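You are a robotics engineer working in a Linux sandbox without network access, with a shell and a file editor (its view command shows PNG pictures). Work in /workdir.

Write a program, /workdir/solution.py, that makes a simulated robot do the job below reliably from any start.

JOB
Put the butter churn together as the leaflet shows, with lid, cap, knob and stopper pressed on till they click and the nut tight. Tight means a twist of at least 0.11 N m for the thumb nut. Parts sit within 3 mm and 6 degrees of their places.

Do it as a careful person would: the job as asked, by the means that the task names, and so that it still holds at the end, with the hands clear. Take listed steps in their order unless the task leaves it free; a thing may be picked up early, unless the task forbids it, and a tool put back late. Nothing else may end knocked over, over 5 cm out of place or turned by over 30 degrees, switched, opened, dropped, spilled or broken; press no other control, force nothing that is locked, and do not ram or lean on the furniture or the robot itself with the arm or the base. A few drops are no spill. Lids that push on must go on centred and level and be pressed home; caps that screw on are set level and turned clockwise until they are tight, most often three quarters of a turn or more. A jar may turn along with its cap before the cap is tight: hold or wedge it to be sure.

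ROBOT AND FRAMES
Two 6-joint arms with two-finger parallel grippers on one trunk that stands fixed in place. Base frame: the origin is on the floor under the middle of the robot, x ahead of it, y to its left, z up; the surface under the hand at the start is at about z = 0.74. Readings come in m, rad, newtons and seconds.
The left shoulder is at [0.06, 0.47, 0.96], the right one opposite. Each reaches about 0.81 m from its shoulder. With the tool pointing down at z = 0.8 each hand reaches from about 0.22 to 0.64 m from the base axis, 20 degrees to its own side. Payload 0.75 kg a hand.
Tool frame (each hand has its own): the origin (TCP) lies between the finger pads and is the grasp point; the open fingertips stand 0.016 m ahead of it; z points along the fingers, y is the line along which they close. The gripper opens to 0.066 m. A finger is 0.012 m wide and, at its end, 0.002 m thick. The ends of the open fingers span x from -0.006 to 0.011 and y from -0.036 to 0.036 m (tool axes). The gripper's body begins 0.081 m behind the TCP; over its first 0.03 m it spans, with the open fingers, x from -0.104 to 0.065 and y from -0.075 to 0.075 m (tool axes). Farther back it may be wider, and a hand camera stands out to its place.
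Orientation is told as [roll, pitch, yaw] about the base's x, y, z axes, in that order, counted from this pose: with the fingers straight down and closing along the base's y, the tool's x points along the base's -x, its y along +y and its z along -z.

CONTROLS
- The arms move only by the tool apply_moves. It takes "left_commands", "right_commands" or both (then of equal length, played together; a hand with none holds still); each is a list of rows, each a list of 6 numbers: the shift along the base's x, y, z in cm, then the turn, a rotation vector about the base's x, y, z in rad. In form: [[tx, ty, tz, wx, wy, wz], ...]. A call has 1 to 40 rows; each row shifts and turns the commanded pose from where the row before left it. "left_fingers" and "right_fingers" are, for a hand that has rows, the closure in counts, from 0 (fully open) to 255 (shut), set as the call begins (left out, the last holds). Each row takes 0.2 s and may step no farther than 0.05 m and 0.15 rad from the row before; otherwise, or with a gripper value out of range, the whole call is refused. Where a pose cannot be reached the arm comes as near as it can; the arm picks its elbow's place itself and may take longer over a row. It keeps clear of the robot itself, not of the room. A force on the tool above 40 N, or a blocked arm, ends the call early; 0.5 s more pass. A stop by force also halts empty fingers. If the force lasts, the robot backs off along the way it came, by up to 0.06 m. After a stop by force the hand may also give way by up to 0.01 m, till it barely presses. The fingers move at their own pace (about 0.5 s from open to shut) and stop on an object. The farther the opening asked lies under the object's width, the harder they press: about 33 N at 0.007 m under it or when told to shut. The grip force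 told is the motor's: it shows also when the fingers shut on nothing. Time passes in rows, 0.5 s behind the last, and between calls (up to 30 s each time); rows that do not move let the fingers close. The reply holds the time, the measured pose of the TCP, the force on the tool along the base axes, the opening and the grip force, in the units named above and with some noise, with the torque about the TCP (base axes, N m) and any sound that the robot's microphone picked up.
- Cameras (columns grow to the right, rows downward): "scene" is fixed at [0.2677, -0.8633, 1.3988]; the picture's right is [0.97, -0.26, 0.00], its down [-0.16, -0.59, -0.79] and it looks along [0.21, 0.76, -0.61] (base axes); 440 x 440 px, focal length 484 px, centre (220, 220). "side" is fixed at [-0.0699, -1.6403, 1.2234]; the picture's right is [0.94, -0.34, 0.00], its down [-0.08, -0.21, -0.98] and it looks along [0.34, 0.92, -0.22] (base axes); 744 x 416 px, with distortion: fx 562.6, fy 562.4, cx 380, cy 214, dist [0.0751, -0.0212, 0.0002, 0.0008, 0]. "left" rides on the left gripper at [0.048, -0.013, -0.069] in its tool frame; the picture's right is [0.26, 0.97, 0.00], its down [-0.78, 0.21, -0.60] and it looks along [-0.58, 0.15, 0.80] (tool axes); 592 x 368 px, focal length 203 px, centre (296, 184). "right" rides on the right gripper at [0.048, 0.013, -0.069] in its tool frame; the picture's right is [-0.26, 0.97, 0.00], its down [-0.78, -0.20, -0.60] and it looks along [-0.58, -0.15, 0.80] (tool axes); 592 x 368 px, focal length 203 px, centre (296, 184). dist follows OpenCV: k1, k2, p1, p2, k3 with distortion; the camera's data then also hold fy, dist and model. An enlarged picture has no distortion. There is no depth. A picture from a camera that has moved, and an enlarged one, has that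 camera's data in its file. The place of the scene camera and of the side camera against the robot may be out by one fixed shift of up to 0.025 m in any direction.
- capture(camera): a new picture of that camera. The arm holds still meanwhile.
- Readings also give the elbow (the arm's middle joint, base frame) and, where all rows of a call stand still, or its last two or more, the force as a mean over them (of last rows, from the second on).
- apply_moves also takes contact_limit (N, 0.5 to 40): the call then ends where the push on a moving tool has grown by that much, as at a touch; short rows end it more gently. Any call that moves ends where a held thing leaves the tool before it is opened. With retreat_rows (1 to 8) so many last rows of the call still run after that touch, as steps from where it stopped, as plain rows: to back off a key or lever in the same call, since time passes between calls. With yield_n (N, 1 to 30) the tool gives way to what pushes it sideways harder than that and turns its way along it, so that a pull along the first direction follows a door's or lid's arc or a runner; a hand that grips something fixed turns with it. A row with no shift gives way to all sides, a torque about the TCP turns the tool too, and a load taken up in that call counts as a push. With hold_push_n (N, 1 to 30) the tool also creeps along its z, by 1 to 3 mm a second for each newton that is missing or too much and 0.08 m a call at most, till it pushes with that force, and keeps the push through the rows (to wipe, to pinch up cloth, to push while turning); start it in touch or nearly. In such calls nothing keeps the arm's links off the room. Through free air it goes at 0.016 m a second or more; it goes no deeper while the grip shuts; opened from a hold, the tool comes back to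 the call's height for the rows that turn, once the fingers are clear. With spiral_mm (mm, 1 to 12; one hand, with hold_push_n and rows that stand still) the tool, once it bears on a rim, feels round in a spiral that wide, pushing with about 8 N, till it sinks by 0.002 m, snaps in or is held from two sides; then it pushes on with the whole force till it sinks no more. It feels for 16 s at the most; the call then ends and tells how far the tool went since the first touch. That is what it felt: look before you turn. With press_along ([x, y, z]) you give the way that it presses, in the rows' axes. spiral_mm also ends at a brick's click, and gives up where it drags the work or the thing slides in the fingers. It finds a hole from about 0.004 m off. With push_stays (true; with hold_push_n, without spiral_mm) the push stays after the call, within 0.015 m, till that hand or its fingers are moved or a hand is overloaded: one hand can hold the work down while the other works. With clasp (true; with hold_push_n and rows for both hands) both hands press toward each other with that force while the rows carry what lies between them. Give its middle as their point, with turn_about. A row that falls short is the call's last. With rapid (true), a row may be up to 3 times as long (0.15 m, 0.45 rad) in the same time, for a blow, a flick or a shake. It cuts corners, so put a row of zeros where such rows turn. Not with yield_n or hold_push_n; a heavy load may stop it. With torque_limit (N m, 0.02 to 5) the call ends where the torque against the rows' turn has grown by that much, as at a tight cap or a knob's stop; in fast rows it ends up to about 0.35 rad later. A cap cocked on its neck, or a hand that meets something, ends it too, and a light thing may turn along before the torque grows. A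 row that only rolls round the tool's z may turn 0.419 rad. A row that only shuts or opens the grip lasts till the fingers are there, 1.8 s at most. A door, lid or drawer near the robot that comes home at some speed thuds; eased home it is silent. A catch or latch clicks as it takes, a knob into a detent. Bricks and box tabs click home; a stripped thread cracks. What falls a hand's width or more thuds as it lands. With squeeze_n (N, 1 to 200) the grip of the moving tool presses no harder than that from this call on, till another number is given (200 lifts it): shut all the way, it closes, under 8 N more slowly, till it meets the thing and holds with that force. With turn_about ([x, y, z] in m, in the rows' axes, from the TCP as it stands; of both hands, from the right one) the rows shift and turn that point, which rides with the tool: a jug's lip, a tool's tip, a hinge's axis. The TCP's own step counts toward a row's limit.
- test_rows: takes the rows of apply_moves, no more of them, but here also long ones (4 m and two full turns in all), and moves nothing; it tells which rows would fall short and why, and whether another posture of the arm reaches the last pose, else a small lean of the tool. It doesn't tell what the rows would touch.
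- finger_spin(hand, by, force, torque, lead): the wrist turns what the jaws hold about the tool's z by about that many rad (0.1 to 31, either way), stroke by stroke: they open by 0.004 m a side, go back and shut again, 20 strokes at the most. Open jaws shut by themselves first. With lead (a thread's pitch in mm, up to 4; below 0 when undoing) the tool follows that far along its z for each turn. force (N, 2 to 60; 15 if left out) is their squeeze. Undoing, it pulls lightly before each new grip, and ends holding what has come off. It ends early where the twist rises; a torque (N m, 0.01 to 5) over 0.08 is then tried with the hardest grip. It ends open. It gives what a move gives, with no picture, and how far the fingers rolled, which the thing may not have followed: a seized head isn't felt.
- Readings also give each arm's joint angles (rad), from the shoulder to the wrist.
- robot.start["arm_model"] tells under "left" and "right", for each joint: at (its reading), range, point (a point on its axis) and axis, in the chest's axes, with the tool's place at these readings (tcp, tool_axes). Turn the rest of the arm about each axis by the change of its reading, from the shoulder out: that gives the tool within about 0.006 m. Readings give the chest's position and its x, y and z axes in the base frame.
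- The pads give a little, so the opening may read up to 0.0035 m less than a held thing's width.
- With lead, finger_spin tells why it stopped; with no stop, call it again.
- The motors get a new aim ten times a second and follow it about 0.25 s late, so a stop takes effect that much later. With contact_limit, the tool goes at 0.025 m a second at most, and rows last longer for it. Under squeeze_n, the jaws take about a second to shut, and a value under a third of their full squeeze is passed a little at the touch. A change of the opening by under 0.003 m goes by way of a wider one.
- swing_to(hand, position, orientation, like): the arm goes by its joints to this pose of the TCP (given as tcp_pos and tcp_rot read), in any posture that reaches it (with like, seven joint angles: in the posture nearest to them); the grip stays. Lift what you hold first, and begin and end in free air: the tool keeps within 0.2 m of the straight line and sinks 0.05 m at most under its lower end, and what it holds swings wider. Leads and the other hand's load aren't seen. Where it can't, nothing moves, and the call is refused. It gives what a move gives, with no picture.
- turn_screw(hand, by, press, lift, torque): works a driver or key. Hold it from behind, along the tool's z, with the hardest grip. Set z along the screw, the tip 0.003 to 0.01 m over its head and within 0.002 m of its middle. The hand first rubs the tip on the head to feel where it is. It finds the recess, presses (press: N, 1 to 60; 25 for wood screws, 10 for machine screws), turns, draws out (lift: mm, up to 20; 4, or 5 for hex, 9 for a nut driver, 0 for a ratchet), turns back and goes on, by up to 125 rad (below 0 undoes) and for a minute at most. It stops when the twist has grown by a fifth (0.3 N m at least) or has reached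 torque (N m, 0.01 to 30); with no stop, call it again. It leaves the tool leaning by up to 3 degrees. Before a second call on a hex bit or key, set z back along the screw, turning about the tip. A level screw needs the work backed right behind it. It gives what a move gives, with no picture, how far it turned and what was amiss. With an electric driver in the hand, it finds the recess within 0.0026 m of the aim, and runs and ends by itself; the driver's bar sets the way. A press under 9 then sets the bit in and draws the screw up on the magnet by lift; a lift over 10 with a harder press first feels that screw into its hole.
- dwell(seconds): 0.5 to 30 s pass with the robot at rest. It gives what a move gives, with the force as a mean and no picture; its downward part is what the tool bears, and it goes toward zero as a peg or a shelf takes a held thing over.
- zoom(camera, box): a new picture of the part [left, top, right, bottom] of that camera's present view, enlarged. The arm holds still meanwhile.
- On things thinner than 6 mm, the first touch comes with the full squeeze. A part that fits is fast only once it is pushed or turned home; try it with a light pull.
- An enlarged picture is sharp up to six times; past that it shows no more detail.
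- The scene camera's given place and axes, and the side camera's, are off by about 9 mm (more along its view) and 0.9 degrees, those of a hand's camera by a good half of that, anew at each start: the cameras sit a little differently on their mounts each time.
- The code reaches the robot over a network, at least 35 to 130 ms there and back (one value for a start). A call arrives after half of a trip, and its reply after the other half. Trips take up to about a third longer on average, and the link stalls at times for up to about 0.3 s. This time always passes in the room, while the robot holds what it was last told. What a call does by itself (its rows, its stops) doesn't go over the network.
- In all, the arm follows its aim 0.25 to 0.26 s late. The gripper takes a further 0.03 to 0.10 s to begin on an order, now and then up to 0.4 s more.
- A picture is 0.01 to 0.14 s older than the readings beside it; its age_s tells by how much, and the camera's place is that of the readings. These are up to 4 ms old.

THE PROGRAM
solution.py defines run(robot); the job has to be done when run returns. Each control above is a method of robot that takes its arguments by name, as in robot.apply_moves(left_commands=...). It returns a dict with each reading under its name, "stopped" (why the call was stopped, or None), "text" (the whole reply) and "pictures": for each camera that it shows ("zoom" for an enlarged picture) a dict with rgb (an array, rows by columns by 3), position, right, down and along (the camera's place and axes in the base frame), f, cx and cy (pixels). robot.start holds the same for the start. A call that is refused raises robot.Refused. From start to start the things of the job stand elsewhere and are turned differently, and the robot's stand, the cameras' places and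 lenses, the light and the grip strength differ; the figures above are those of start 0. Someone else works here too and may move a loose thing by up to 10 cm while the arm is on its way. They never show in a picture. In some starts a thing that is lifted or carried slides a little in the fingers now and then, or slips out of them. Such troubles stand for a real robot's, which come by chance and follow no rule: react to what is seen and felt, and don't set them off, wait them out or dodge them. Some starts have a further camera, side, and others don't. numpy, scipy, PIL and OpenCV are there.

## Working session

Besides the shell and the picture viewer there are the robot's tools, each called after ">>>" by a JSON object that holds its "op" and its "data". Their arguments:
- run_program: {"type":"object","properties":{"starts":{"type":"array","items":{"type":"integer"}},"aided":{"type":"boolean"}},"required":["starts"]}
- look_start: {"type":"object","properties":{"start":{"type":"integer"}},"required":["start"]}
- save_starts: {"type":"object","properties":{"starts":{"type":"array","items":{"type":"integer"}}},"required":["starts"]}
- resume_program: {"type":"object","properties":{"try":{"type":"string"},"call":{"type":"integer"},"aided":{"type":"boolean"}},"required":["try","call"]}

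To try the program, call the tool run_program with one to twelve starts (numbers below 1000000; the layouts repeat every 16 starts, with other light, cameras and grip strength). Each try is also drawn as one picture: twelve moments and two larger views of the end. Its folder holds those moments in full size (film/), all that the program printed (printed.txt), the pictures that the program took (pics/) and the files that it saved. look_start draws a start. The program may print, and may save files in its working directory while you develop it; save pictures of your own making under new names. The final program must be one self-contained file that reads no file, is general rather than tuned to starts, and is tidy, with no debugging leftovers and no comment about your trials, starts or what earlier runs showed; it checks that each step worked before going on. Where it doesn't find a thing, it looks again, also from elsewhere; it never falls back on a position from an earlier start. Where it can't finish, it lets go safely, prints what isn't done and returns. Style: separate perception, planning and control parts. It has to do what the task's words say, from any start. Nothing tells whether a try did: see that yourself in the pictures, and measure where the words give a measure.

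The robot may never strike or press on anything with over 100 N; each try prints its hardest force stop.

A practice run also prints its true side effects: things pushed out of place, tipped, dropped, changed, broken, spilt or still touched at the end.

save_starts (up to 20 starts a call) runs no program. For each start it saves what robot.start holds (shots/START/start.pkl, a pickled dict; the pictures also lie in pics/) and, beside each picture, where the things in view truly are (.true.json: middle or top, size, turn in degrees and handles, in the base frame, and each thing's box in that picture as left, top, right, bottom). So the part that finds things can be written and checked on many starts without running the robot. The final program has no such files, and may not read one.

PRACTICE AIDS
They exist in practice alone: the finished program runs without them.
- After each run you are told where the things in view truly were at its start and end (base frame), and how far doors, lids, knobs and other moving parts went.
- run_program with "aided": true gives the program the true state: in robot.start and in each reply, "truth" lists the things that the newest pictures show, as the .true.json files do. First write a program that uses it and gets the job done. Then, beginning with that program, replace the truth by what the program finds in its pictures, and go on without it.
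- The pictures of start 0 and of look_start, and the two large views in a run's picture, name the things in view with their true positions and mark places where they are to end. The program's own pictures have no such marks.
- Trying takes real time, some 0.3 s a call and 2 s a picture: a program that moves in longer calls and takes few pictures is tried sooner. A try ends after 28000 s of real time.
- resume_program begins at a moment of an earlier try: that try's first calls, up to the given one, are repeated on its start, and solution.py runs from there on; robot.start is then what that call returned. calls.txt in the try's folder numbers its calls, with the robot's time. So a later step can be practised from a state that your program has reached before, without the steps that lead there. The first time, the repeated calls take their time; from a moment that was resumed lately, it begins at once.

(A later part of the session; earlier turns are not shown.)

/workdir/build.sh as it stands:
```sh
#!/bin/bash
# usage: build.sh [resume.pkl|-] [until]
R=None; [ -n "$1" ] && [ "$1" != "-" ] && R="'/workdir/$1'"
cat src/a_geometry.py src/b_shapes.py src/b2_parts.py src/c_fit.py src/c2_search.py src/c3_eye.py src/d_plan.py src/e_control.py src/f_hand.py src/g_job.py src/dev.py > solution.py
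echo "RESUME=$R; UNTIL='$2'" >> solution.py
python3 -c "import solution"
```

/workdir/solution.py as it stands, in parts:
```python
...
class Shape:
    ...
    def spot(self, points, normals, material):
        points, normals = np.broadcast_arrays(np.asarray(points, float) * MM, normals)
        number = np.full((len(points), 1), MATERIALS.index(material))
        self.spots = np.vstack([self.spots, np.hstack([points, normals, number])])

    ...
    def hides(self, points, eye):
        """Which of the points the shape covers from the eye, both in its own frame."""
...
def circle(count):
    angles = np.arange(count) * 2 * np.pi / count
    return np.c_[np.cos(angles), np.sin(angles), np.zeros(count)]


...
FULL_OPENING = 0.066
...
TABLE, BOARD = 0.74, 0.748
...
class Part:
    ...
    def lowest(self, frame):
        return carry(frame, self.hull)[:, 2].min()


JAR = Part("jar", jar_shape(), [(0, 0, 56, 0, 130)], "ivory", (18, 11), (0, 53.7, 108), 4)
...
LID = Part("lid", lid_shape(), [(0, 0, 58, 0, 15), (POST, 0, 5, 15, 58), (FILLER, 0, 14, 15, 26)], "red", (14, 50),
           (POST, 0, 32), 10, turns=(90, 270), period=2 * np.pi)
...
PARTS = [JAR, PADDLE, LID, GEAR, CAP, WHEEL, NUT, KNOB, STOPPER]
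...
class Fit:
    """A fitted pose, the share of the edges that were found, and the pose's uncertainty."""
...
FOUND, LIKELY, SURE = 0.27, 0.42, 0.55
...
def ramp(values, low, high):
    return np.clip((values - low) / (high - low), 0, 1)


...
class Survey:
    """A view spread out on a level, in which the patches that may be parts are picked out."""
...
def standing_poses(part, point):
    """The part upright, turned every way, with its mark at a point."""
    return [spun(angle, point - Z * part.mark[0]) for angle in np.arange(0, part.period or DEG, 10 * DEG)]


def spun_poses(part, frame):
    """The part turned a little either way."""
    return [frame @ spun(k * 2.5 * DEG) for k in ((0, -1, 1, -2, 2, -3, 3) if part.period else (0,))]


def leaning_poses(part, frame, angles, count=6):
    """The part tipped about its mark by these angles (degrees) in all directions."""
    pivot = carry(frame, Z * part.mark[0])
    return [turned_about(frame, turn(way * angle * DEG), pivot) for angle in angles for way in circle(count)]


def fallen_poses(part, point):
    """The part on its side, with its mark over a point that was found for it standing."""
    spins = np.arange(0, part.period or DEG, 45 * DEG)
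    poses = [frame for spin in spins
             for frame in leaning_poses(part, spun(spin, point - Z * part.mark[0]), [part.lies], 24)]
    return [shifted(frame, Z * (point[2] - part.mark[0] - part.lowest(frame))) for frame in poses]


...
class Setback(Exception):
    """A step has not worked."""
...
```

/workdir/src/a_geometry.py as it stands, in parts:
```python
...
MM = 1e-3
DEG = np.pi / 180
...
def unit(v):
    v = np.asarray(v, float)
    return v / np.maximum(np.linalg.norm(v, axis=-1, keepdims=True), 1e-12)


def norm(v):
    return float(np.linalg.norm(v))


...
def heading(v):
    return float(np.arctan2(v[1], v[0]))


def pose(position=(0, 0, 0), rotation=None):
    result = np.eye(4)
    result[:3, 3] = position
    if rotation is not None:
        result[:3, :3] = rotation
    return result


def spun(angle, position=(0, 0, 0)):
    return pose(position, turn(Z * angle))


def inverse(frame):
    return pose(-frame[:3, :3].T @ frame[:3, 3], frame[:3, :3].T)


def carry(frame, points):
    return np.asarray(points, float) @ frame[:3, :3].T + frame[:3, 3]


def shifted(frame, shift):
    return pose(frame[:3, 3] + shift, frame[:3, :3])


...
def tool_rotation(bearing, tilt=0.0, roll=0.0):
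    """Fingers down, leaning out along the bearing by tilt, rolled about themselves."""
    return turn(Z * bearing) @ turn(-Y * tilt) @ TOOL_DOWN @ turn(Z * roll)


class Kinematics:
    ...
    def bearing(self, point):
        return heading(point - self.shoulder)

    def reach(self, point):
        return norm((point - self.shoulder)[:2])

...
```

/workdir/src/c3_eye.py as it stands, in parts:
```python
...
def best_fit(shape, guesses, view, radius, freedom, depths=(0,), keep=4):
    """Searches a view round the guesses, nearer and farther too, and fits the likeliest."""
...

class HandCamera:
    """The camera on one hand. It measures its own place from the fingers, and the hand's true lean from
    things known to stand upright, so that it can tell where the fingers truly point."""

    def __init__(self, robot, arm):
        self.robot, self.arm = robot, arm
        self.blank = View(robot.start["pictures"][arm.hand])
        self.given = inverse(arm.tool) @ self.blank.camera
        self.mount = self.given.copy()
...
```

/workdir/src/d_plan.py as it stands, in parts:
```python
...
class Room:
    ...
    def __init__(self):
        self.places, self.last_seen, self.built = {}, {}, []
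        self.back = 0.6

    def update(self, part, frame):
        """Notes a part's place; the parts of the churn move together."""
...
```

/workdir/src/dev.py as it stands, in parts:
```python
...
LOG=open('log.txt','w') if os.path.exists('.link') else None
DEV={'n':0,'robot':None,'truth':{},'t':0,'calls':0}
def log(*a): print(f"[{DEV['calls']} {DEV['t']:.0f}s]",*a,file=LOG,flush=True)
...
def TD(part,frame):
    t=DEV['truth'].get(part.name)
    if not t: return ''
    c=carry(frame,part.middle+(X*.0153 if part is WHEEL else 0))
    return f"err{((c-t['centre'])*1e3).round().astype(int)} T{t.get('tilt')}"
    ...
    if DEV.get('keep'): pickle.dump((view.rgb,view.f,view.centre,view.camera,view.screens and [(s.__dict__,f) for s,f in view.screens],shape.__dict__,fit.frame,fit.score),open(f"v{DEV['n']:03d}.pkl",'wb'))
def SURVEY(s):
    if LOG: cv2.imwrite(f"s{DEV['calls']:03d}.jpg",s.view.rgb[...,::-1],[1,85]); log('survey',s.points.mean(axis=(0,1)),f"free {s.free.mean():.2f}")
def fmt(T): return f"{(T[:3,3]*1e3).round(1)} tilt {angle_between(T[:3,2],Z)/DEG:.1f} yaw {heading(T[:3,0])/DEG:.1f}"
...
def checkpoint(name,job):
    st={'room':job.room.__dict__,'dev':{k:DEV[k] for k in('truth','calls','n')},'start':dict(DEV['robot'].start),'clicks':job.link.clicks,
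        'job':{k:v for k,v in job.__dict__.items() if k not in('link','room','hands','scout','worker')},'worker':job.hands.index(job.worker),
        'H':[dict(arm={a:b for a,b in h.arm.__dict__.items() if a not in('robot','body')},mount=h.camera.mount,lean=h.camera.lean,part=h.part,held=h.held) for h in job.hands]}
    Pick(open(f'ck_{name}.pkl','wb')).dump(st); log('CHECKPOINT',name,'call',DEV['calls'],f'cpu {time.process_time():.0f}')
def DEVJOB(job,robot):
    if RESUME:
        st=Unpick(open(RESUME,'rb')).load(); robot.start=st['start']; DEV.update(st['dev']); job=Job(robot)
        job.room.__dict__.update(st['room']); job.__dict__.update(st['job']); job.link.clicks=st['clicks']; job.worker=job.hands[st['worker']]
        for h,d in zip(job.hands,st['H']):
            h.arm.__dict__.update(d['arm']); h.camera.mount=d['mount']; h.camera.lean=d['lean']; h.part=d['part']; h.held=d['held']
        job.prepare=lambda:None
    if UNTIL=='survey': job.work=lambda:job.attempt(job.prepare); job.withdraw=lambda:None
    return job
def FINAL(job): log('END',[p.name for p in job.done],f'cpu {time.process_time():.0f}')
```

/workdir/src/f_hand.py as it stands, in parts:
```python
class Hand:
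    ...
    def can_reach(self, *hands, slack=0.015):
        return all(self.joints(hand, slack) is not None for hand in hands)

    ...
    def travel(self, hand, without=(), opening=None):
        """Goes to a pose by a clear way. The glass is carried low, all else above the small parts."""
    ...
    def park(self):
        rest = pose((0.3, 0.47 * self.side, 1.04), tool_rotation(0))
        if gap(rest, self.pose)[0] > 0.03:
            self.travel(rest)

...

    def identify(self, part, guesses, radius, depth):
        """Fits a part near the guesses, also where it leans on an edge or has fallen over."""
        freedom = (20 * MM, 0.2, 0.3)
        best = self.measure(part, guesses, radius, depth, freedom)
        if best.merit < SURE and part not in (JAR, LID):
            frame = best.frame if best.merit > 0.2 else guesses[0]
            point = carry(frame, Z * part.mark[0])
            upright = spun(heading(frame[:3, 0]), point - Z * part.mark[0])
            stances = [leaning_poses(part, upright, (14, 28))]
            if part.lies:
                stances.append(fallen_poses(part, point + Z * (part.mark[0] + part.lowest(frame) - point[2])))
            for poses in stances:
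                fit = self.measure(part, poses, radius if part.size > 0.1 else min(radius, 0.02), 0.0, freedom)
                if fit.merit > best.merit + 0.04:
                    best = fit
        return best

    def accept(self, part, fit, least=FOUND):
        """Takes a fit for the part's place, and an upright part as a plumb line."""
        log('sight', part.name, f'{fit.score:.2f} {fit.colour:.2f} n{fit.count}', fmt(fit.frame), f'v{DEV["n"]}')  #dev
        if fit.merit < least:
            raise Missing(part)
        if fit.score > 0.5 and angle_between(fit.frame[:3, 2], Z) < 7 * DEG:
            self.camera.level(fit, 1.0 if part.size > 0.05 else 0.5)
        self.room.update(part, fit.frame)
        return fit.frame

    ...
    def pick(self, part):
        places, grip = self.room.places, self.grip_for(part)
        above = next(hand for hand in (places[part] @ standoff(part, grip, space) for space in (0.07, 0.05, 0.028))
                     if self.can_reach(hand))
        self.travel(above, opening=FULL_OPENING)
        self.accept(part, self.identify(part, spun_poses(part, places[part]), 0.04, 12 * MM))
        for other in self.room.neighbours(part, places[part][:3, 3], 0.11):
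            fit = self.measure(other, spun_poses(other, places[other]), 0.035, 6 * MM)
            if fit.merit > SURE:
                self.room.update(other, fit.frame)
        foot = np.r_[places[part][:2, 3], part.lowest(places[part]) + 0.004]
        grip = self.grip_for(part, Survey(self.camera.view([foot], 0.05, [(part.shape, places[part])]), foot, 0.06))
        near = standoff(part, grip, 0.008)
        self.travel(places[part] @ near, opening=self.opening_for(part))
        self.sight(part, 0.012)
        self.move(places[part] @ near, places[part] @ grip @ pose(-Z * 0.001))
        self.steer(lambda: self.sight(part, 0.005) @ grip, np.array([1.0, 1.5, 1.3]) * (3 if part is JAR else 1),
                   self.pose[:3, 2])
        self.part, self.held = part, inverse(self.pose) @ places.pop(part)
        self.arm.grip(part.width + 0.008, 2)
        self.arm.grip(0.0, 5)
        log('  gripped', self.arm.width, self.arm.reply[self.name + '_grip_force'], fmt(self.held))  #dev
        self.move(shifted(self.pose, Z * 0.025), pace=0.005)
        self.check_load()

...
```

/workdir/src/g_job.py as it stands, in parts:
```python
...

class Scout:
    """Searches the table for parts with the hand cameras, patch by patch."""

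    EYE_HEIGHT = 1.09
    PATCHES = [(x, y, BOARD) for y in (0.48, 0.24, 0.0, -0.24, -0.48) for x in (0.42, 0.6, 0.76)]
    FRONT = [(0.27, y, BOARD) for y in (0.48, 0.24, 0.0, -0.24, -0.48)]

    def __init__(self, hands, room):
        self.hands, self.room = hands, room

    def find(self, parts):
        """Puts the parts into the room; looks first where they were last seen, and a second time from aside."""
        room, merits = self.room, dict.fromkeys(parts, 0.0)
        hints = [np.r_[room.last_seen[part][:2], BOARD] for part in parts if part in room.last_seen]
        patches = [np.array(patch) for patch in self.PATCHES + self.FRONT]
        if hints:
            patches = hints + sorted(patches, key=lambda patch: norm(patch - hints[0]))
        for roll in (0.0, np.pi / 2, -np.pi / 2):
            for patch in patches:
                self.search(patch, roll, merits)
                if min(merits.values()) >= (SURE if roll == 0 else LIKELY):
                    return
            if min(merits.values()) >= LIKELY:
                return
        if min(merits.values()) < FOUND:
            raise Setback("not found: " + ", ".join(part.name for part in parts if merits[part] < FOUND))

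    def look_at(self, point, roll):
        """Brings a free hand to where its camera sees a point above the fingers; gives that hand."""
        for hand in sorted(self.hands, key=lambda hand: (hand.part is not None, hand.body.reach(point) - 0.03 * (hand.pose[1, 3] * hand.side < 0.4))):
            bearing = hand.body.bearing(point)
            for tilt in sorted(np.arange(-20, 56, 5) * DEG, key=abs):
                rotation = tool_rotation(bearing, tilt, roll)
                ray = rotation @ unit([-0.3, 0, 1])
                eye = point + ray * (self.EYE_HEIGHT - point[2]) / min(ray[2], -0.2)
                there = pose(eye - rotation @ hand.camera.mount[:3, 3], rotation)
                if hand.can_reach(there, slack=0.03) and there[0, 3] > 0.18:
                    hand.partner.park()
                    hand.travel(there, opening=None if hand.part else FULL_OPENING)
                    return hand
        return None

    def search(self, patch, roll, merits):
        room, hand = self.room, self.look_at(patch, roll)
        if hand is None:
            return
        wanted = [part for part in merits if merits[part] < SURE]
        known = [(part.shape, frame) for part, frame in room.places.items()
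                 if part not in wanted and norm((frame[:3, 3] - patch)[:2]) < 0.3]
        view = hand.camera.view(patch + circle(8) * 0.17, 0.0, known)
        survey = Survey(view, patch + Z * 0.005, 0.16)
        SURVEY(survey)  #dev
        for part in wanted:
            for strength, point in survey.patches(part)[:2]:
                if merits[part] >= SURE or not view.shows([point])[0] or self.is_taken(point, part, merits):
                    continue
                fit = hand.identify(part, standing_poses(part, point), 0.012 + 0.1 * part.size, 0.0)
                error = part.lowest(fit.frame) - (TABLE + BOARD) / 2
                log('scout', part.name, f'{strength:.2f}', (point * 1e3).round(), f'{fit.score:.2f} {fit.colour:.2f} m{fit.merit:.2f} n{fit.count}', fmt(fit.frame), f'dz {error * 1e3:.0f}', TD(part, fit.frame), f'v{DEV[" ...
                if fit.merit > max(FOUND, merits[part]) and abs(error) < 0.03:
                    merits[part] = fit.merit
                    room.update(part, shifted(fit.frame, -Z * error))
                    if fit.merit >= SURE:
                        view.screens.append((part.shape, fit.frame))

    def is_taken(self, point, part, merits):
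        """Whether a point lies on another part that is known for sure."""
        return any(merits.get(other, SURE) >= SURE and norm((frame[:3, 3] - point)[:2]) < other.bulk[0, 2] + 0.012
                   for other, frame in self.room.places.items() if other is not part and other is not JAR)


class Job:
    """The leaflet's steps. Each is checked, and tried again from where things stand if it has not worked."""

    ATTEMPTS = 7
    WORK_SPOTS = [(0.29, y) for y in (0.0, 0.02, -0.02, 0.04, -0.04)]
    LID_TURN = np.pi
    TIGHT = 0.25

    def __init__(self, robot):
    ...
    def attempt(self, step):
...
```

View /workdir/tmp/a.png

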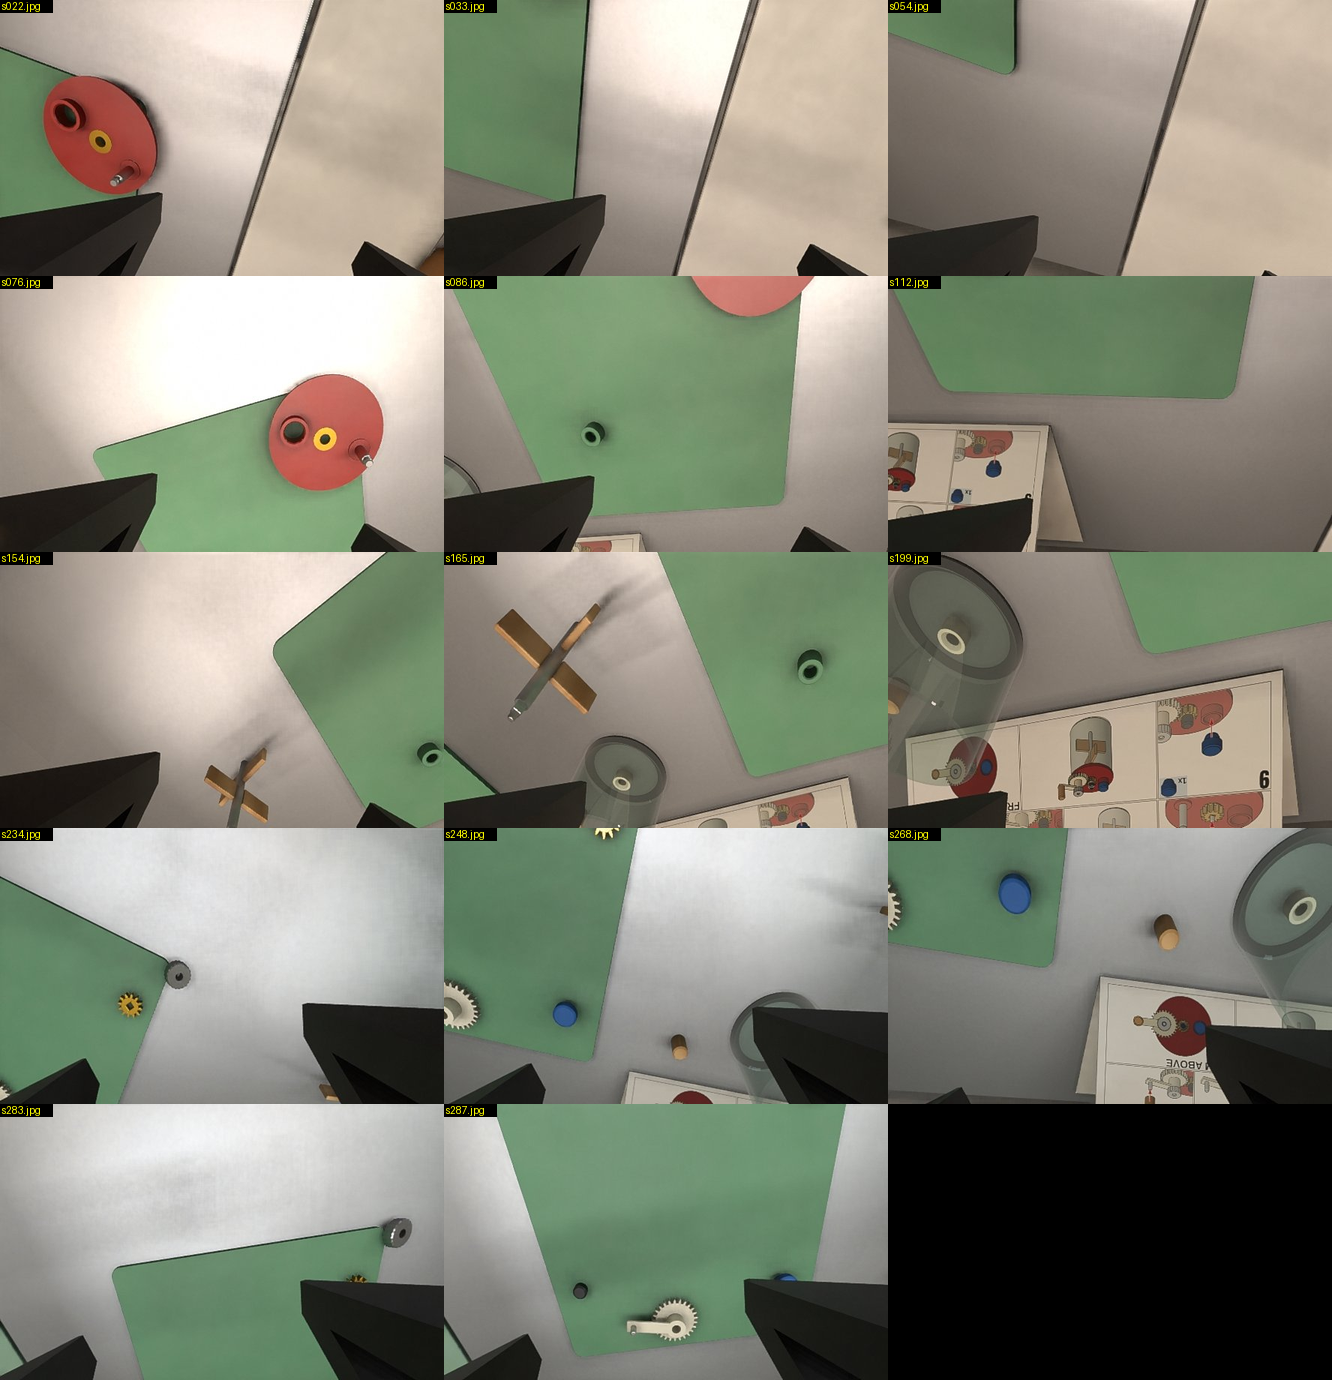

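```bash
cd /workdir; python3 - <<'E'
import re
s=open('src/g_job.py').read()
a=s.index('class Scout:'); b=s.index('class Job:')
new='''class Scout:
    """Searches the table for parts with the hand cameras, patch by patch."""

    EYE_HEIGHT = 1.09
    ROWS = (0.48, 0.24, 0.0, -0.24, -0.48)
    PATCHES = [np.array([x, y, BOARD]) for y in ROWS for x in (0.42, 0.6, 0.76)]
    FRONT = [np.array([0.27, y, BOARD]) for y in ROWS[::-1]]

    def __init__(self, hands, room):
        self.hands, self.room = hands, room

    def tours(self, parts):
        """Lists of (patch, the hand's roll): outward from where a part was last seen, then again from aside."""
        hints = [np.r_[self.room.last_seen[part][:2], BOARD] for part in parts if part in self.room.last_seen]
        sides = (np.pi / 2, -np.pi / 2)
        if len(parts) == 1 and hints:
            patches = sorted(self.PATCHES + self.FRONT, key=lambda patch: norm(patch - hints[0]))
            yield [(hints[0], 0.0)]
            yield [(hints[0], roll) for roll in sides]
            for first in range(0, len(patches), 4):
                yield [(patch, 0.0) for patch in patches[first:first + 4]]
        else:
            yield [(patch, 0.0) for patch in self.PATCHES]
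            yield [(patch, 0.0) for patch in self.FRONT]
        for roll in sides:
            yield [(patch, roll) for patch in self.PATCHES + self.FRONT]

    def find(self, parts):
        """Puts the parts into the room."""
        room, merits = self.room, dict.fromkeys(parts, 0.0)
        for number, tour in enumerate(self.tours(parts)):
            surveys = [survey for survey in itertools.starmap(self.survey, tour) if survey]
            for part in (part for part in parts if merits[part] < SURE):
                known = {other: frame for other, frame in room.places.items() if merits.get(other, SURE) >= LIKELY}
                fit = search(part, surveys, known, room.mistaken[part])
                log('scout', part.name, f'{fit.score:.2f} {fit.colour:.2f} m{fit.merit:.2f} n{fit.count}', fmt(fit.frame), TD(part, fit.frame), f'cpu {time.process_time():.0f}')  #dev
                if fit.merit > max(FOUND, merits[part]):
                    merits[part] = fit.merit
                    room.update(part, fit.frame)
            if min(merits.values()) >= (LIKELY if number else SURE) or UNTIL == 'survey':
                return
        if min(merits.values()) < FOUND:
            raise Setback("not found: " + ", ".join(part.name for part in parts if merits[part] < FOUND))

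    def survey(self, patch, roll):
        """Brings a free hand to where its camera sees a patch above the fingers, and takes a picture."""
        for hand in sorted(self.hands, key=lambda hand: (hand.part is not None, hand.body.reach(patch)
                                                         - 0.03 * (hand.pose[1, 3] * hand.side < 0.4))):
            for tilt in sorted(np.arange(-20, 56, 5) * DEG, key=abs):
                rotation = tool_rotation(hand.body.bearing(patch), tilt, roll)
                ray = rotation @ unit([-0.3, 0, 1])
                eye = patch + ray * (self.EYE_HEIGHT - patch[2]) / min(ray[2], -0.2)
                there = pose(eye - rotation @ hand.camera.mount[:3, 3], rotation)
                if hand.can_reach(there, slack=0.03) and there[0, 3] > 0.18:
                    hand.partner.park()
                    hand.travel(there, opening=None if hand.part else FULL_OPENING)
                    view = hand.camera.view(patch + circle(8) * 0.17)
                    SURVEY(view, patch, hand)  #dev
                    return Survey(view, patch + Z * 0.005, 0.16)
        return None


'''
s=s[:a]+new+s[b:]
open('src/g_job.py','w').write(s)

s=open('src/c3_eye.py').read()
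a=s.index('class HandCamera:')
new='''def any_stance(part, fit, guess, measure):
    """Where a part does not fit upright, tries whether it leans on an edge or has fallen over."""
    if fit.merit >= SURE or part in (JAR, LID):
        return fit
    frame = fit.frame if fit.merit > 0.2 else guess
    point = carry(frame, Z * part.mark[0])
    stances = [leaning_poses(part, spun(heading(frame[:3, 0]), point - Z * part.mark[0]), (14, 28))]
    if part.lies:
        stances.append(fallen_poses(part, np.r_[point[:2], part.mark[0] + part.lowest(frame)]))
    for other in map(measure, stances):
        if other.merit > fit.merit + 0.04:
            fit = other
    return fit


def search(part, surveys, known, mistaken):
    """The best fit of a part in the surveys, away from the known parts and from places that have proved wrong."""
    known = {other: frame for other, frame in known.items() if other is not part}
    radius = 0.012 + 0.1 * part.size

    def measure(view, poses):
        view = copy.copy(view)
        view.screens = view.screens + [(other.shape, frame) for other, frame in known.items()
                                       if norm((frame[:3, 3] - poses[0][:3, 3])[:2]) < other.size + part.size]
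        fit = best_fit(part.shape, poses, view, radius, (20 * MM, 0.2, 0.3))
        outline = part.shape.outline(carry(inverse(fit.frame), view.eye))[0]
        raised = part.lowest(fit.frame) - (TABLE + BOARD) / 2
        middle = carry(fit.frame, part.middle)
        fit.score *= ramp(fit.count / max(len(outline), 1), 0.2, 0.65) * ramp(abs(raised), 0.045, 0.025)
        fit.score *= all(norm((middle - point)[:2]) > 0.03 for point in mistaken)
        fit.frame = shifted(fit.frame, -Z * raised)
        return fit

    def is_free(view, point):
        return all(other is JAR or not other.shape.hides(carry(inverse(frame), [point - Z * 0.01]),
                                                         carry(inverse(frame), view.eye))[0]
                   for other, frame in known.items())

    spots = sorted(((strength, survey.view, point) for survey in surveys for strength, point in survey.patches(part)
                    if is_free(survey.view, point)), key=lambda spot: -spot[0])
    tried = []
    for strength, view, point in spots[:12]:
        poses = standing_poses(part, point)
        fit = measure(view, poses)
        if fit.merit >= SURE:
            return fit
        tried.append((strength + fit.merit, view, poses[0], fit))
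    best = Fit(pose())
    for _, view, guess, fit in sorted(tried, key=lambda entry: -entry[0])[:5]:
        best = max(best, any_stance(part, fit, guess, partial(measure, view)), key=lambda fit: fit.merit)
        if best.merit >= SURE:
            break
    return best


'''
s=s[:a]+new+s[a:]
open('src/c3_eye.py','w').write(s)

s=open('src/f_hand.py').read()
a=s.index('    def identify('); b=s.index('    def accept(')
new='''    def identify(self, part, radius):
        """Fits a part within the radius of where the room has it, however it stands or lies."""
        frame, freedom = self.room.places[part], (20 * MM, 0.2, 0.3)
        fit = self.measure(part, spun_poses(part, frame), radius, 12 * MM, freedom)
        return any_stance(part, fit, frame, lambda poses: self.measure(part, poses, 0.02, 0.0, freedom))

'''
s=s[:a]+new+s[b:]
s=s.replace("self.identify(part, spun_poses(part, places[part]), 0.04, 12 * MM)","self.identify(part, 0.04)")
open('src/f_hand.py','w').write(s)

s=open('src/d_plan.py').read()
s=s.replace("        self.back = 0.6\n","        self.mistaken = {part: [] for part in PARTS}\n        self.back = 0.6\n")
open('src/d_plan.py','w').write(s)

s=open('src/dev.py').read()
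a=s.index('def SURVEY'); b=s.index('def fmt')
s=s[:a]+'''def SURVEY(view,patch,hand):
    if not LOG: return
    cv2.imwrite(f"s{DEV['calls']:03d}.jpg",view.rgb[...,::-1],[1,85])
    pickle.dump(dict(rgb=view.rgb,f=view.f,centre=view.centre,camera=view.camera,hand=view.hand,width=hand.arm.width,patch=patch,truth=DEV['truth']),open(f"s{DEV['calls']:03d}.pkl",'wb'))
'''+s[b:]
s=s.replace("if k not in('link','room','hands','scout','worker')}","if k not in('link','room','hands','scout','worker') and not callable(v)}")
open('src/dev.py','w').write(s)
E
sed -n 1,18p src/a_geometry.py; ls -la --time-style=full-iso runs/033_start1/{solution.py,log.txt,s022.jpg,s287.jpg} runs/033_start7/log.txt; tail -3 runs/033_start7/log.txt | cut -c1-600
```

```text
"""Puts the butter churn together with two arms, guided by the hand cameras.

The file has five parts: geometry, models of the things, perception, planning
and control; the job at the end strings them together. Poses are 4 x 4
matrices, lengths are metres unless a name or comment says millimetres.
"""
import itertools

import cv2
import numpy as np
from scipy import ndimage
from scipy.spatial import ConvexHull, cKDTree
from scipy.spatial.transform import Rotation

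# =============================================================================
# Geometry
# =============================================================================

-rw-r--r-- 1 agent agent  12219 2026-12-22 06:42:41.494977199 +0000 runs/033_start1/log.txt
-rw-r--r-- 1 agent agent  18741 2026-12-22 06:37:41.368184538 +0000 runs/033_start1/s022.jpg
-rw-r--r-- 1 agent agent  14935 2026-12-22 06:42:38.194927316 +0000 runs/033_start1/s287.jpg
-rw-r--r-- 1 agent agent 106814 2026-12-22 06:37:01.497841794 +0000 runs/033_start1/solution.py
-rw-r--r-- 1 agent agent  29547 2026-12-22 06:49:11.482349664 +0000 runs/033_start7/log.txt
[494 324s] scout wheel 0.28 [647. 124. 755.] 0.10 0.09 m0.06 n440 [627.5 126.8 760.3] tilt 5.0 yaw -115.8 dz 14 err[-26 444  11] T0 v316
[496 324s] scout wheel 0.13 [570. 325. 755.] 0.19 0.18 m0.11 n401 [572.9 321.2 722.1] tilt 5.4 yaw -112.4 dz -25 err[-79 642 -25] T0 v318
[496 324s] SURVEY [('lid', 'err[3 8 0] T0'), ('paddle', 'err[ 15 -10  -4] T0'), ('jar', 'err[ 9 -1  9] T0'), ('nut', 'err[ -4 -11  -4] T0'), ('knob', 'err[ 8 -7 -3] T0'), ('cap', 'err[17 -4  5] T0'), ('gear', 'err[ 6 -2 -3] T0'), ('stopper', 'err[ -5 -11   6] T64'), ('wheel', 'err[-4 -4 -4] T0')]
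```

```bash
cd /workdir; sed -i 's/^import itertools$/import copy\nimport itertools\nfrom functools import partial/' src/a_geometry.py
python3 - <<'E'
s=open('/workdir/src/dev.py').read()
s=s.replace("    return job\ndef FINAL","    if UNTIL=='views':\n        job.scout.find=lambda parts:[job.scout.survey(p,0.0) for p in Scout.PATCHES+Scout.FRONT]; job.work=lambda:job.attempt(job.prepare); job.withdraw=lambda:None\n    return job\ndef FINAL")
open('/workdir/src/dev.py','w').write(s)
s=open('/workdir/src/g_job.py').read()
s=s.replace(" or UNTIL == 'survey':",":")
open('/workdir/src/g_job.py','w').write(s)
E
./build.sh - views
```

```text
(no output)
```

>>> {"op": "run_program", "data": {"starts": [0,1,2,3,4,5,6,7], "aided": true}}

```text
start 0: the program ran to its end; ended at 97 s after 62 calls; force stops 0; side effects: none; picture: runs/034_start0/film.png
truly, at the start (base frame, m): churn jar middle [0.438, -0.024, 0.805], turned 177.0 degrees; churn paddle middle [0.423, 0.212, 0.822], turned 142.0 degrees; small gear middle [0.576, -0.279, 0.753], turned -115.0 degrees; crank wheel middle [0.628, -0.395, 0.771], turned 19.0 degrees; churn lid middle [0.442, 0.406, 0.777], turned -101.0 degrees; shaft cap middle [0.461, -0.371, 0.754], turned 146.0 degrees; thumb nut middle [0.622, -0.189, 0.754], turned 154.0 degrees; crank knob middle [0.658, -0.096, 0.756], turned -125.0 degrees; filler stopper middle [0.559, -0.525, 0.751], turned -61.0 degrees; parts board middle [0.535, 0.319, 0.753], turned -84.0 degrees; parts board middle [0.572, -0.337, 0.744], turned -90.0 degrees
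truly, at the end (base frame, m): churn jar middle [0.438, -0.024, 0.805], turned 177.0 degrees; churn paddle middle [0.423, 0.212, 0.822], turned 142.0 degrees; small gear middle [0.576, -0.279, 0.753], turned -115.0 degrees; crank wheel middle [0.628, -0.395, 0.771], turned 19.0 degrees; churn lid middle [0.442, 0.406, 0.777], turned -101.0 degrees; shaft cap middle [0.461, -0.371, 0.754], turned 146.0 degrees; thumb nut middle [0.622, -0.189, 0.754], turned 154.0 degrees; crank knob middle [0.658, -0.096, 0.756], turned -125.0 degrees; filler stopper middle [0.559, -0.525, 0.751], turned -61.0 degrees; parts board middle [0.572, -0.337, 0.744], turned -90.0 degrees
not done: jar, paddle, lid, gear, cap, wheel, nut, knob, stopper

start 1: the program ran to its end; ended at 104 s after 62 calls; force stops 0; side effects: none; picture: runs/034_start1/film.png
truly, at the start (base frame, m): churn jar middle [0.62, -0.094, 0.805], turned -51.0 degrees; churn paddle middle [0.465, -0.033, 0.814], turned 102.0 degrees; small gear middle [0.471, -0.328, 0.753], turned 141.0 degrees; crank wheel middle [0.661, -0.487, 0.771], turned -104.0 degrees; churn lid middle [0.44, 0.326, 0.777], turned 58.0 degrees; shaft cap middle [0.607, -0.574, 0.754], turned 29.0 degrees; thumb nut middle [0.42, -0.29, 0.751], turned -47.0 degrees; crank knob middle [0.658, -0.207, 0.756], turned 104.0 degrees; filler stopper middle [0.642, -0.347, 0.759], turned 122.0 degrees; parts board middle [0.536, 0.21, 0.753], turned -92.0 degrees
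truly, at the end (base frame, m): churn jar middle [0.62, -0.094, 0.805], turned -51.0 degrees; churn paddle middle [0.465, -0.033, 0.814], turned 102.0 degrees; small gear middle [0.471, -0.328, 0.753], turned 141.0 degrees; crank wheel middle [0.661, -0.487, 0.771], turned -104.0 degrees; churn lid middle [0.44, 0.326, 0.777], turned 58.0 degrees; shaft cap middle [0.607, -0.574, 0.754], turned 29.0 degrees; thumb nut middle [0.42, -0.29, 0.751], turned -47.0 degrees; crank knob middle [0.658, -0.207, 0.756], turned 104.0 degrees; filler stopper middle [0.642, -0.347, 0.759], turned 122.0 degrees; parts board middle [0.555, -0.455, 0.744], turned -93.0 degrees
not done: jar, paddle, lid, gear, cap, wheel, nut, knob, stopper

start 2: the program ran to its end; ended at 105 s after 62 calls; force stops 0; side effects: none; picture: runs/034_start2/film.png
truly, at the start (base frame, m): churn jar middle [0.478, -0.152, 0.805], turned 96.0 degrees; churn paddle middle [0.625, -0.029, 0.814], turned 91.0 degrees; small gear middle [0.569, -0.163, 0.745], turned 171.0 degrees; crank wheel middle [0.631, -0.504, 0.771], turned -131.0 degrees; churn lid middle [0.492, 0.31, 0.777], turned 45.0 degrees; shaft cap middle [0.527, -0.529, 0.754], turned 119.0 degrees; thumb nut middle [0.484, -0.46, 0.754], turned -9.0 degrees; crank knob middle [0.788, -0.417, 0.756], turned -24.0 degrees; filler stopper middle [0.42, -0.397, 0.759], turned -57.0 degrees; parts board middle [0.557, -0.481, 0.744], turned -84.0 degrees; parts board middle [0.534, 0.222, 0.753], turned -106.0 degrees
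truly, at the end (base frame, m): churn jar middle [0.478, -0.152, 0.805], turned 96.0 degrees; churn paddle middle [0.625, -0.029, 0.814], turned 91.0 degrees; small gear middle [0.569, -0.163, 0.745], turned 171.0 degrees; crank wheel middle [0.631, -0.504, 0.771], turned -131.0 degrees; churn lid middle [0.492, 0.31, 0.777], turned 45.0 degrees; shaft cap middle [0.527, -0.529, 0.754], turned 119.0 degrees; thumb nut middle [0.484, -0.46, 0.754], turned -9.0 degrees; crank knob middle [0.788, -0.417, 0.756], turned -24.0 degrees; filler stopper middle [0.42, -0.397, 0.759], turned -57.0 degrees; parts board middle [0.557, -0.481, 0.744], turned -84.0 degrees
not done: jar, paddle, lid, gear, cap, wheel, nut, knob, stopper

start 3: the program ran to its end; ended at 100 s after 62 calls; force stops 0; side effects: none; picture: runs/034_start3/film.png
truly, at the start (base frame, m): churn jar middle [0.397, 0.076, 0.805], turned 124.0 degrees; churn paddle middle [0.642, 0.29, 0.822], turned 9.0 degrees; small gear middle [0.561, -0.293, 0.753], turned 34.0 degrees; crank wheel middle [0.711, -0.268, 0.771], turned -158.0 degrees; churn lid middle [0.463, 0.386, 0.777], turned -175.0 degrees; shaft cap middle [0.642, -0.16, 0.754], turned -116.0 degrees; thumb nut middle [0.565, -0.147, 0.754], turned -143.0 degrees; crank knob middle [0.641, 0.087, 0.756], turned 166.0 degrees; filler stopper middle [0.586, -0.361, 0.759], turned 24.0 degrees; checked cloth middle [0.387, -0.745, 0.754]; muslin middle [0.575, -0.717, 0.755]; parts board middle [0.539, 0.411, 0.753], turned -81.0 degrees
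truly, at the end (base frame, m): churn jar middle [0.397, 0.076, 0.805], turned 124.0 degrees; churn paddle middle [0.642, 0.29, 0.822], turned 9.0 degrees; small gear middle [0.561, -0.293, 0.753], turned 34.0 degrees; crank wheel middle [0.711, -0.268, 0.771], turned -158.0 degrees; churn lid middle [0.463, 0.386, 0.777], turned -175.0 degrees; shaft cap middle [0.642, -0.16, 0.754], turned -116.0 degrees; thumb nut middle [0.565, -0.147, 0.754], turned -143.0 degrees; crank knob middle [0.641, 0.087, 0.756], turned 166.0 degrees; filler stopper middle [0.586, -0.361, 0.759], turned 24.0 degrees; checked cloth middle [0.387, -0.745, 0.754]; parts board middle [0.539, 0.411, 0.753], turned -81.0 degrees
not done: jar, paddle, lid, gear, cap, wheel, nut, knob, stopper

start 4: the program ran to its end; ended at 98 s after 62 calls; force stops 0; side effects: none; picture: runs/034_start4/film.png
truly, at the start (base frame, m): churn jar middle [0.438, -0.094, 0.805], turned 179.0 degrees; churn paddle middle [0.615, 0.005, 0.814], turned 43.0 degrees; small gear middle [0.587, -0.335, 0.753], turned -98.0 degrees; crank wheel middle [0.742, -0.347, 0.763], turned -171.0 degrees; churn lid middle [0.48, 0.356, 0.777], turned -36.0 degrees; shaft cap middle [0.566, -0.117, 0.746], turned -109.0 degrees; thumb nut middle [0.409, -0.221, 0.754], turned 61.0 degrees; crank knob middle [0.622, -0.123, 0.756], turned -123.0 degrees; filler stopper middle [0.452, -0.373, 0.759], turned -175.0 degrees; parts board middle [0.539, -0.356, 0.744], turned -98.0 degrees; parts board middle [0.556, 0.277, 0.753], turned -94.0 degrees
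truly, at the end (base frame, m): churn jar middle [0.438, -0.094, 0.805], turned 179.0 degrees; churn paddle middle [0.615, 0.005, 0.814], turned 43.0 degrees; small gear middle [0.587, -0.335, 0.753], turned -98.0 degrees; crank wheel middle [0.742, -0.347, 0.763], turned -171.0 degrees; churn lid middle [0.48, 0.356, 0.777], turned -36.0 degrees; shaft cap middle [0.566, -0.117, 0.746], turned -109.0 degrees; thumb nut middle [0.409, -0.221, 0.754], turned 61.0 degrees; crank knob middle [0.622, -0.123, 0.756], turned -123.0 degrees; filler stopper middle [0.452, -0.373, 0.759], turned -175.0 degrees; parts board middle [0.539, -0.356, 0.744], turned -98.0 degrees
not done: jar, paddle, lid, gear, cap, wheel, nut, knob, stopper

start 5: the program ran to its end; ended at 100 s after 62 calls; force stops 0; side effects: none; picture: runs/034_start5/film.png
truly, at the start (base frame, m): churn jar middle [0.4, -0.065, 0.805], turned 91.0 degrees; churn paddle middle [0.506, 0.089, 0.814], turned 30.0 degrees; small gear middle [0.643, -0.385, 0.753], turned 85.0 degrees; crank wheel middle [0.435, -0.434, 0.771], turned -58.0 degrees; churn lid middle [0.516, 0.373, 0.777], turned -101.0 degrees; shaft cap middle [0.441, -0.338, 0.754], turned 63.0 degrees; thumb nut middle [0.642, -0.492, 0.754], turned -78.0 degrees; crank knob middle [0.6, -0.003, 0.756], turned 149.0 degrees; filler stopper middle [0.695, -0.327, 0.759], turned -175.0 degrees; parts board middle [0.559, -0.371, 0.744], turned -86.0 degrees
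truly, at the end (base frame, m): churn jar middle [0.4, -0.065, 0.805], turned 91.0 degrees; churn paddle middle [0.506, 0.089, 0.814], turned 30.0 degrees; small gear middle [0.643, -0.385, 0.753], turned 85.0 degrees; crank wheel middle [0.435, -0.434, 0.771], turned -58.0 degrees; churn lid middle [0.516, 0.373, 0.777], turned -101.0 degrees; shaft cap middle [0.441, -0.338, 0.754], turned 63.0 degrees; thumb nut middle [0.642, -0.492, 0.754], turned -78.0 degrees; crank knob middle [0.6, -0.003, 0.756], turned 149.0 degrees; filler stopper middle [0.695, -0.327, 0.759], turned -175.0 degrees; parts board middle [0.559, -0.371, 0.744], turned -86.0 degrees
not done: jar, paddle, lid, gear, cap, wheel, nut, knob, stopper

start 6: the program ran to its end; ended at 99 s after 62 calls; force stops 0; side effects: none; picture: runs/034_start6/film.png
truly, at the start (base frame, m): churn jar middle [0.572, -0.01, 0.805], turned -92.0 degrees; churn paddle middle [0.587, 0.163, 0.822], turned -116.0 degrees; small gear middle [0.462, 0.017, 0.745], turned 86.0 degrees; crank wheel middle [0.537, -0.386, 0.771], turned -161.0 degrees; churn lid middle [0.512, 0.284, 0.777], turned 75.0 degrees; shaft cap middle [0.368, -0.457, 0.746], turned -175.0 degrees; thumb nut middle [0.541, -0.165, 0.754], turned 0.0 degrees; crank knob middle [0.504, -0.128, 0.756], turned 160.0 degrees; filler stopper middle [0.622, -0.417, 0.759], turned -58.0 degrees; parts board middle [0.572, -0.287, 0.744], turned -90.0 degrees; parts board middle [0.56, 0.298, 0.753], turned -90.0 degrees
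truly, at the end (base frame, m): churn jar middle [0.572, -0.01, 0.805], turned -92.0 degrees; churn paddle middle [0.587, 0.163, 0.822], turned -116.0 degrees; small gear middle [0.462, 0.017, 0.745], turned 86.0 degrees; crank wheel middle [0.537, -0.386, 0.771], turned -161.0 degrees; churn lid middle [0.512, 0.284, 0.777], turned 75.0 degrees; shaft cap middle [0.368, -0.457, 0.746], turned -175.0 degrees; thumb nut middle [0.541, -0.165, 0.754], turned 0.0 degrees; crank knob middle [0.504, -0.128, 0.756], turned 160.0 degrees; filler stopper middle [0.622, -0.417, 0.759], turned -58.0 degrees; parts board middle [0.572, -0.287, 0.744], turned -90.0 degrees; checked cloth middle [0.387, -0.795, 0.754]
not done: jar, paddle, lid, gear, cap, wheel, nut, knob, stopper

start 7: the program ran to its end; ended at 100 s after 62 calls; force stops 0; side effects: none; picture: runs/034_start7/film.png
truly, at the start (base frame, m): churn jar middle [0.607, 0.099, 0.805], turned 126.0 degrees; churn paddle middle [0.53, 0.265, 0.822], turned -121.0 degrees; small gear middle [0.545, -0.136, 0.753], turned 2.0 degrees; crank wheel middle [0.646, -0.333, 0.771], turned 23.0 degrees; churn lid middle [0.653, 0.424, 0.777], turned -90.0 degrees; shaft cap middle [0.385, -0.019, 0.746], turned 31.0 degrees; thumb nut middle [0.532, -0.304, 0.754], turned 154.0 degrees; crank knob middle [0.435, -0.094, 0.764], turned -74.0 degrees; filler stopper middle [0.572, -0.385, 0.752], turned -3.0 degrees; parts board middle [0.536, -0.225, 0.744], turned -78.0 degrees
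truly, at the end (base frame, m): churn jar middle [0.607, 0.099, 0.805], turned 126.0 degrees; churn paddle middle [0.53, 0.265, 0.822], turned -121.0 degrees; small gear middle [0.545, -0.136, 0.753], turned 2.0 degrees; crank wheel middle [0.646, -0.333, 0.771], turned 23.0 degrees; churn lid middle [0.653, 0.424, 0.777], turned -90.0 degrees; shaft cap middle [0.385, -0.019, 0.746], turned 31.0 degrees; thumb nut middle [0.532, -0.304, 0.754], turned 154.0 degrees; crank knob middle [0.435, -0.094, 0.764], turned -74.0 degrees; filler stopper middle [0.572, -0.385, 0.752], turned -3.0 degrees; checked cloth middle [0.387, -0.745, 0.754]
not done: jar, paddle, lid, gear, cap, wheel, nut, knob, stopper
```

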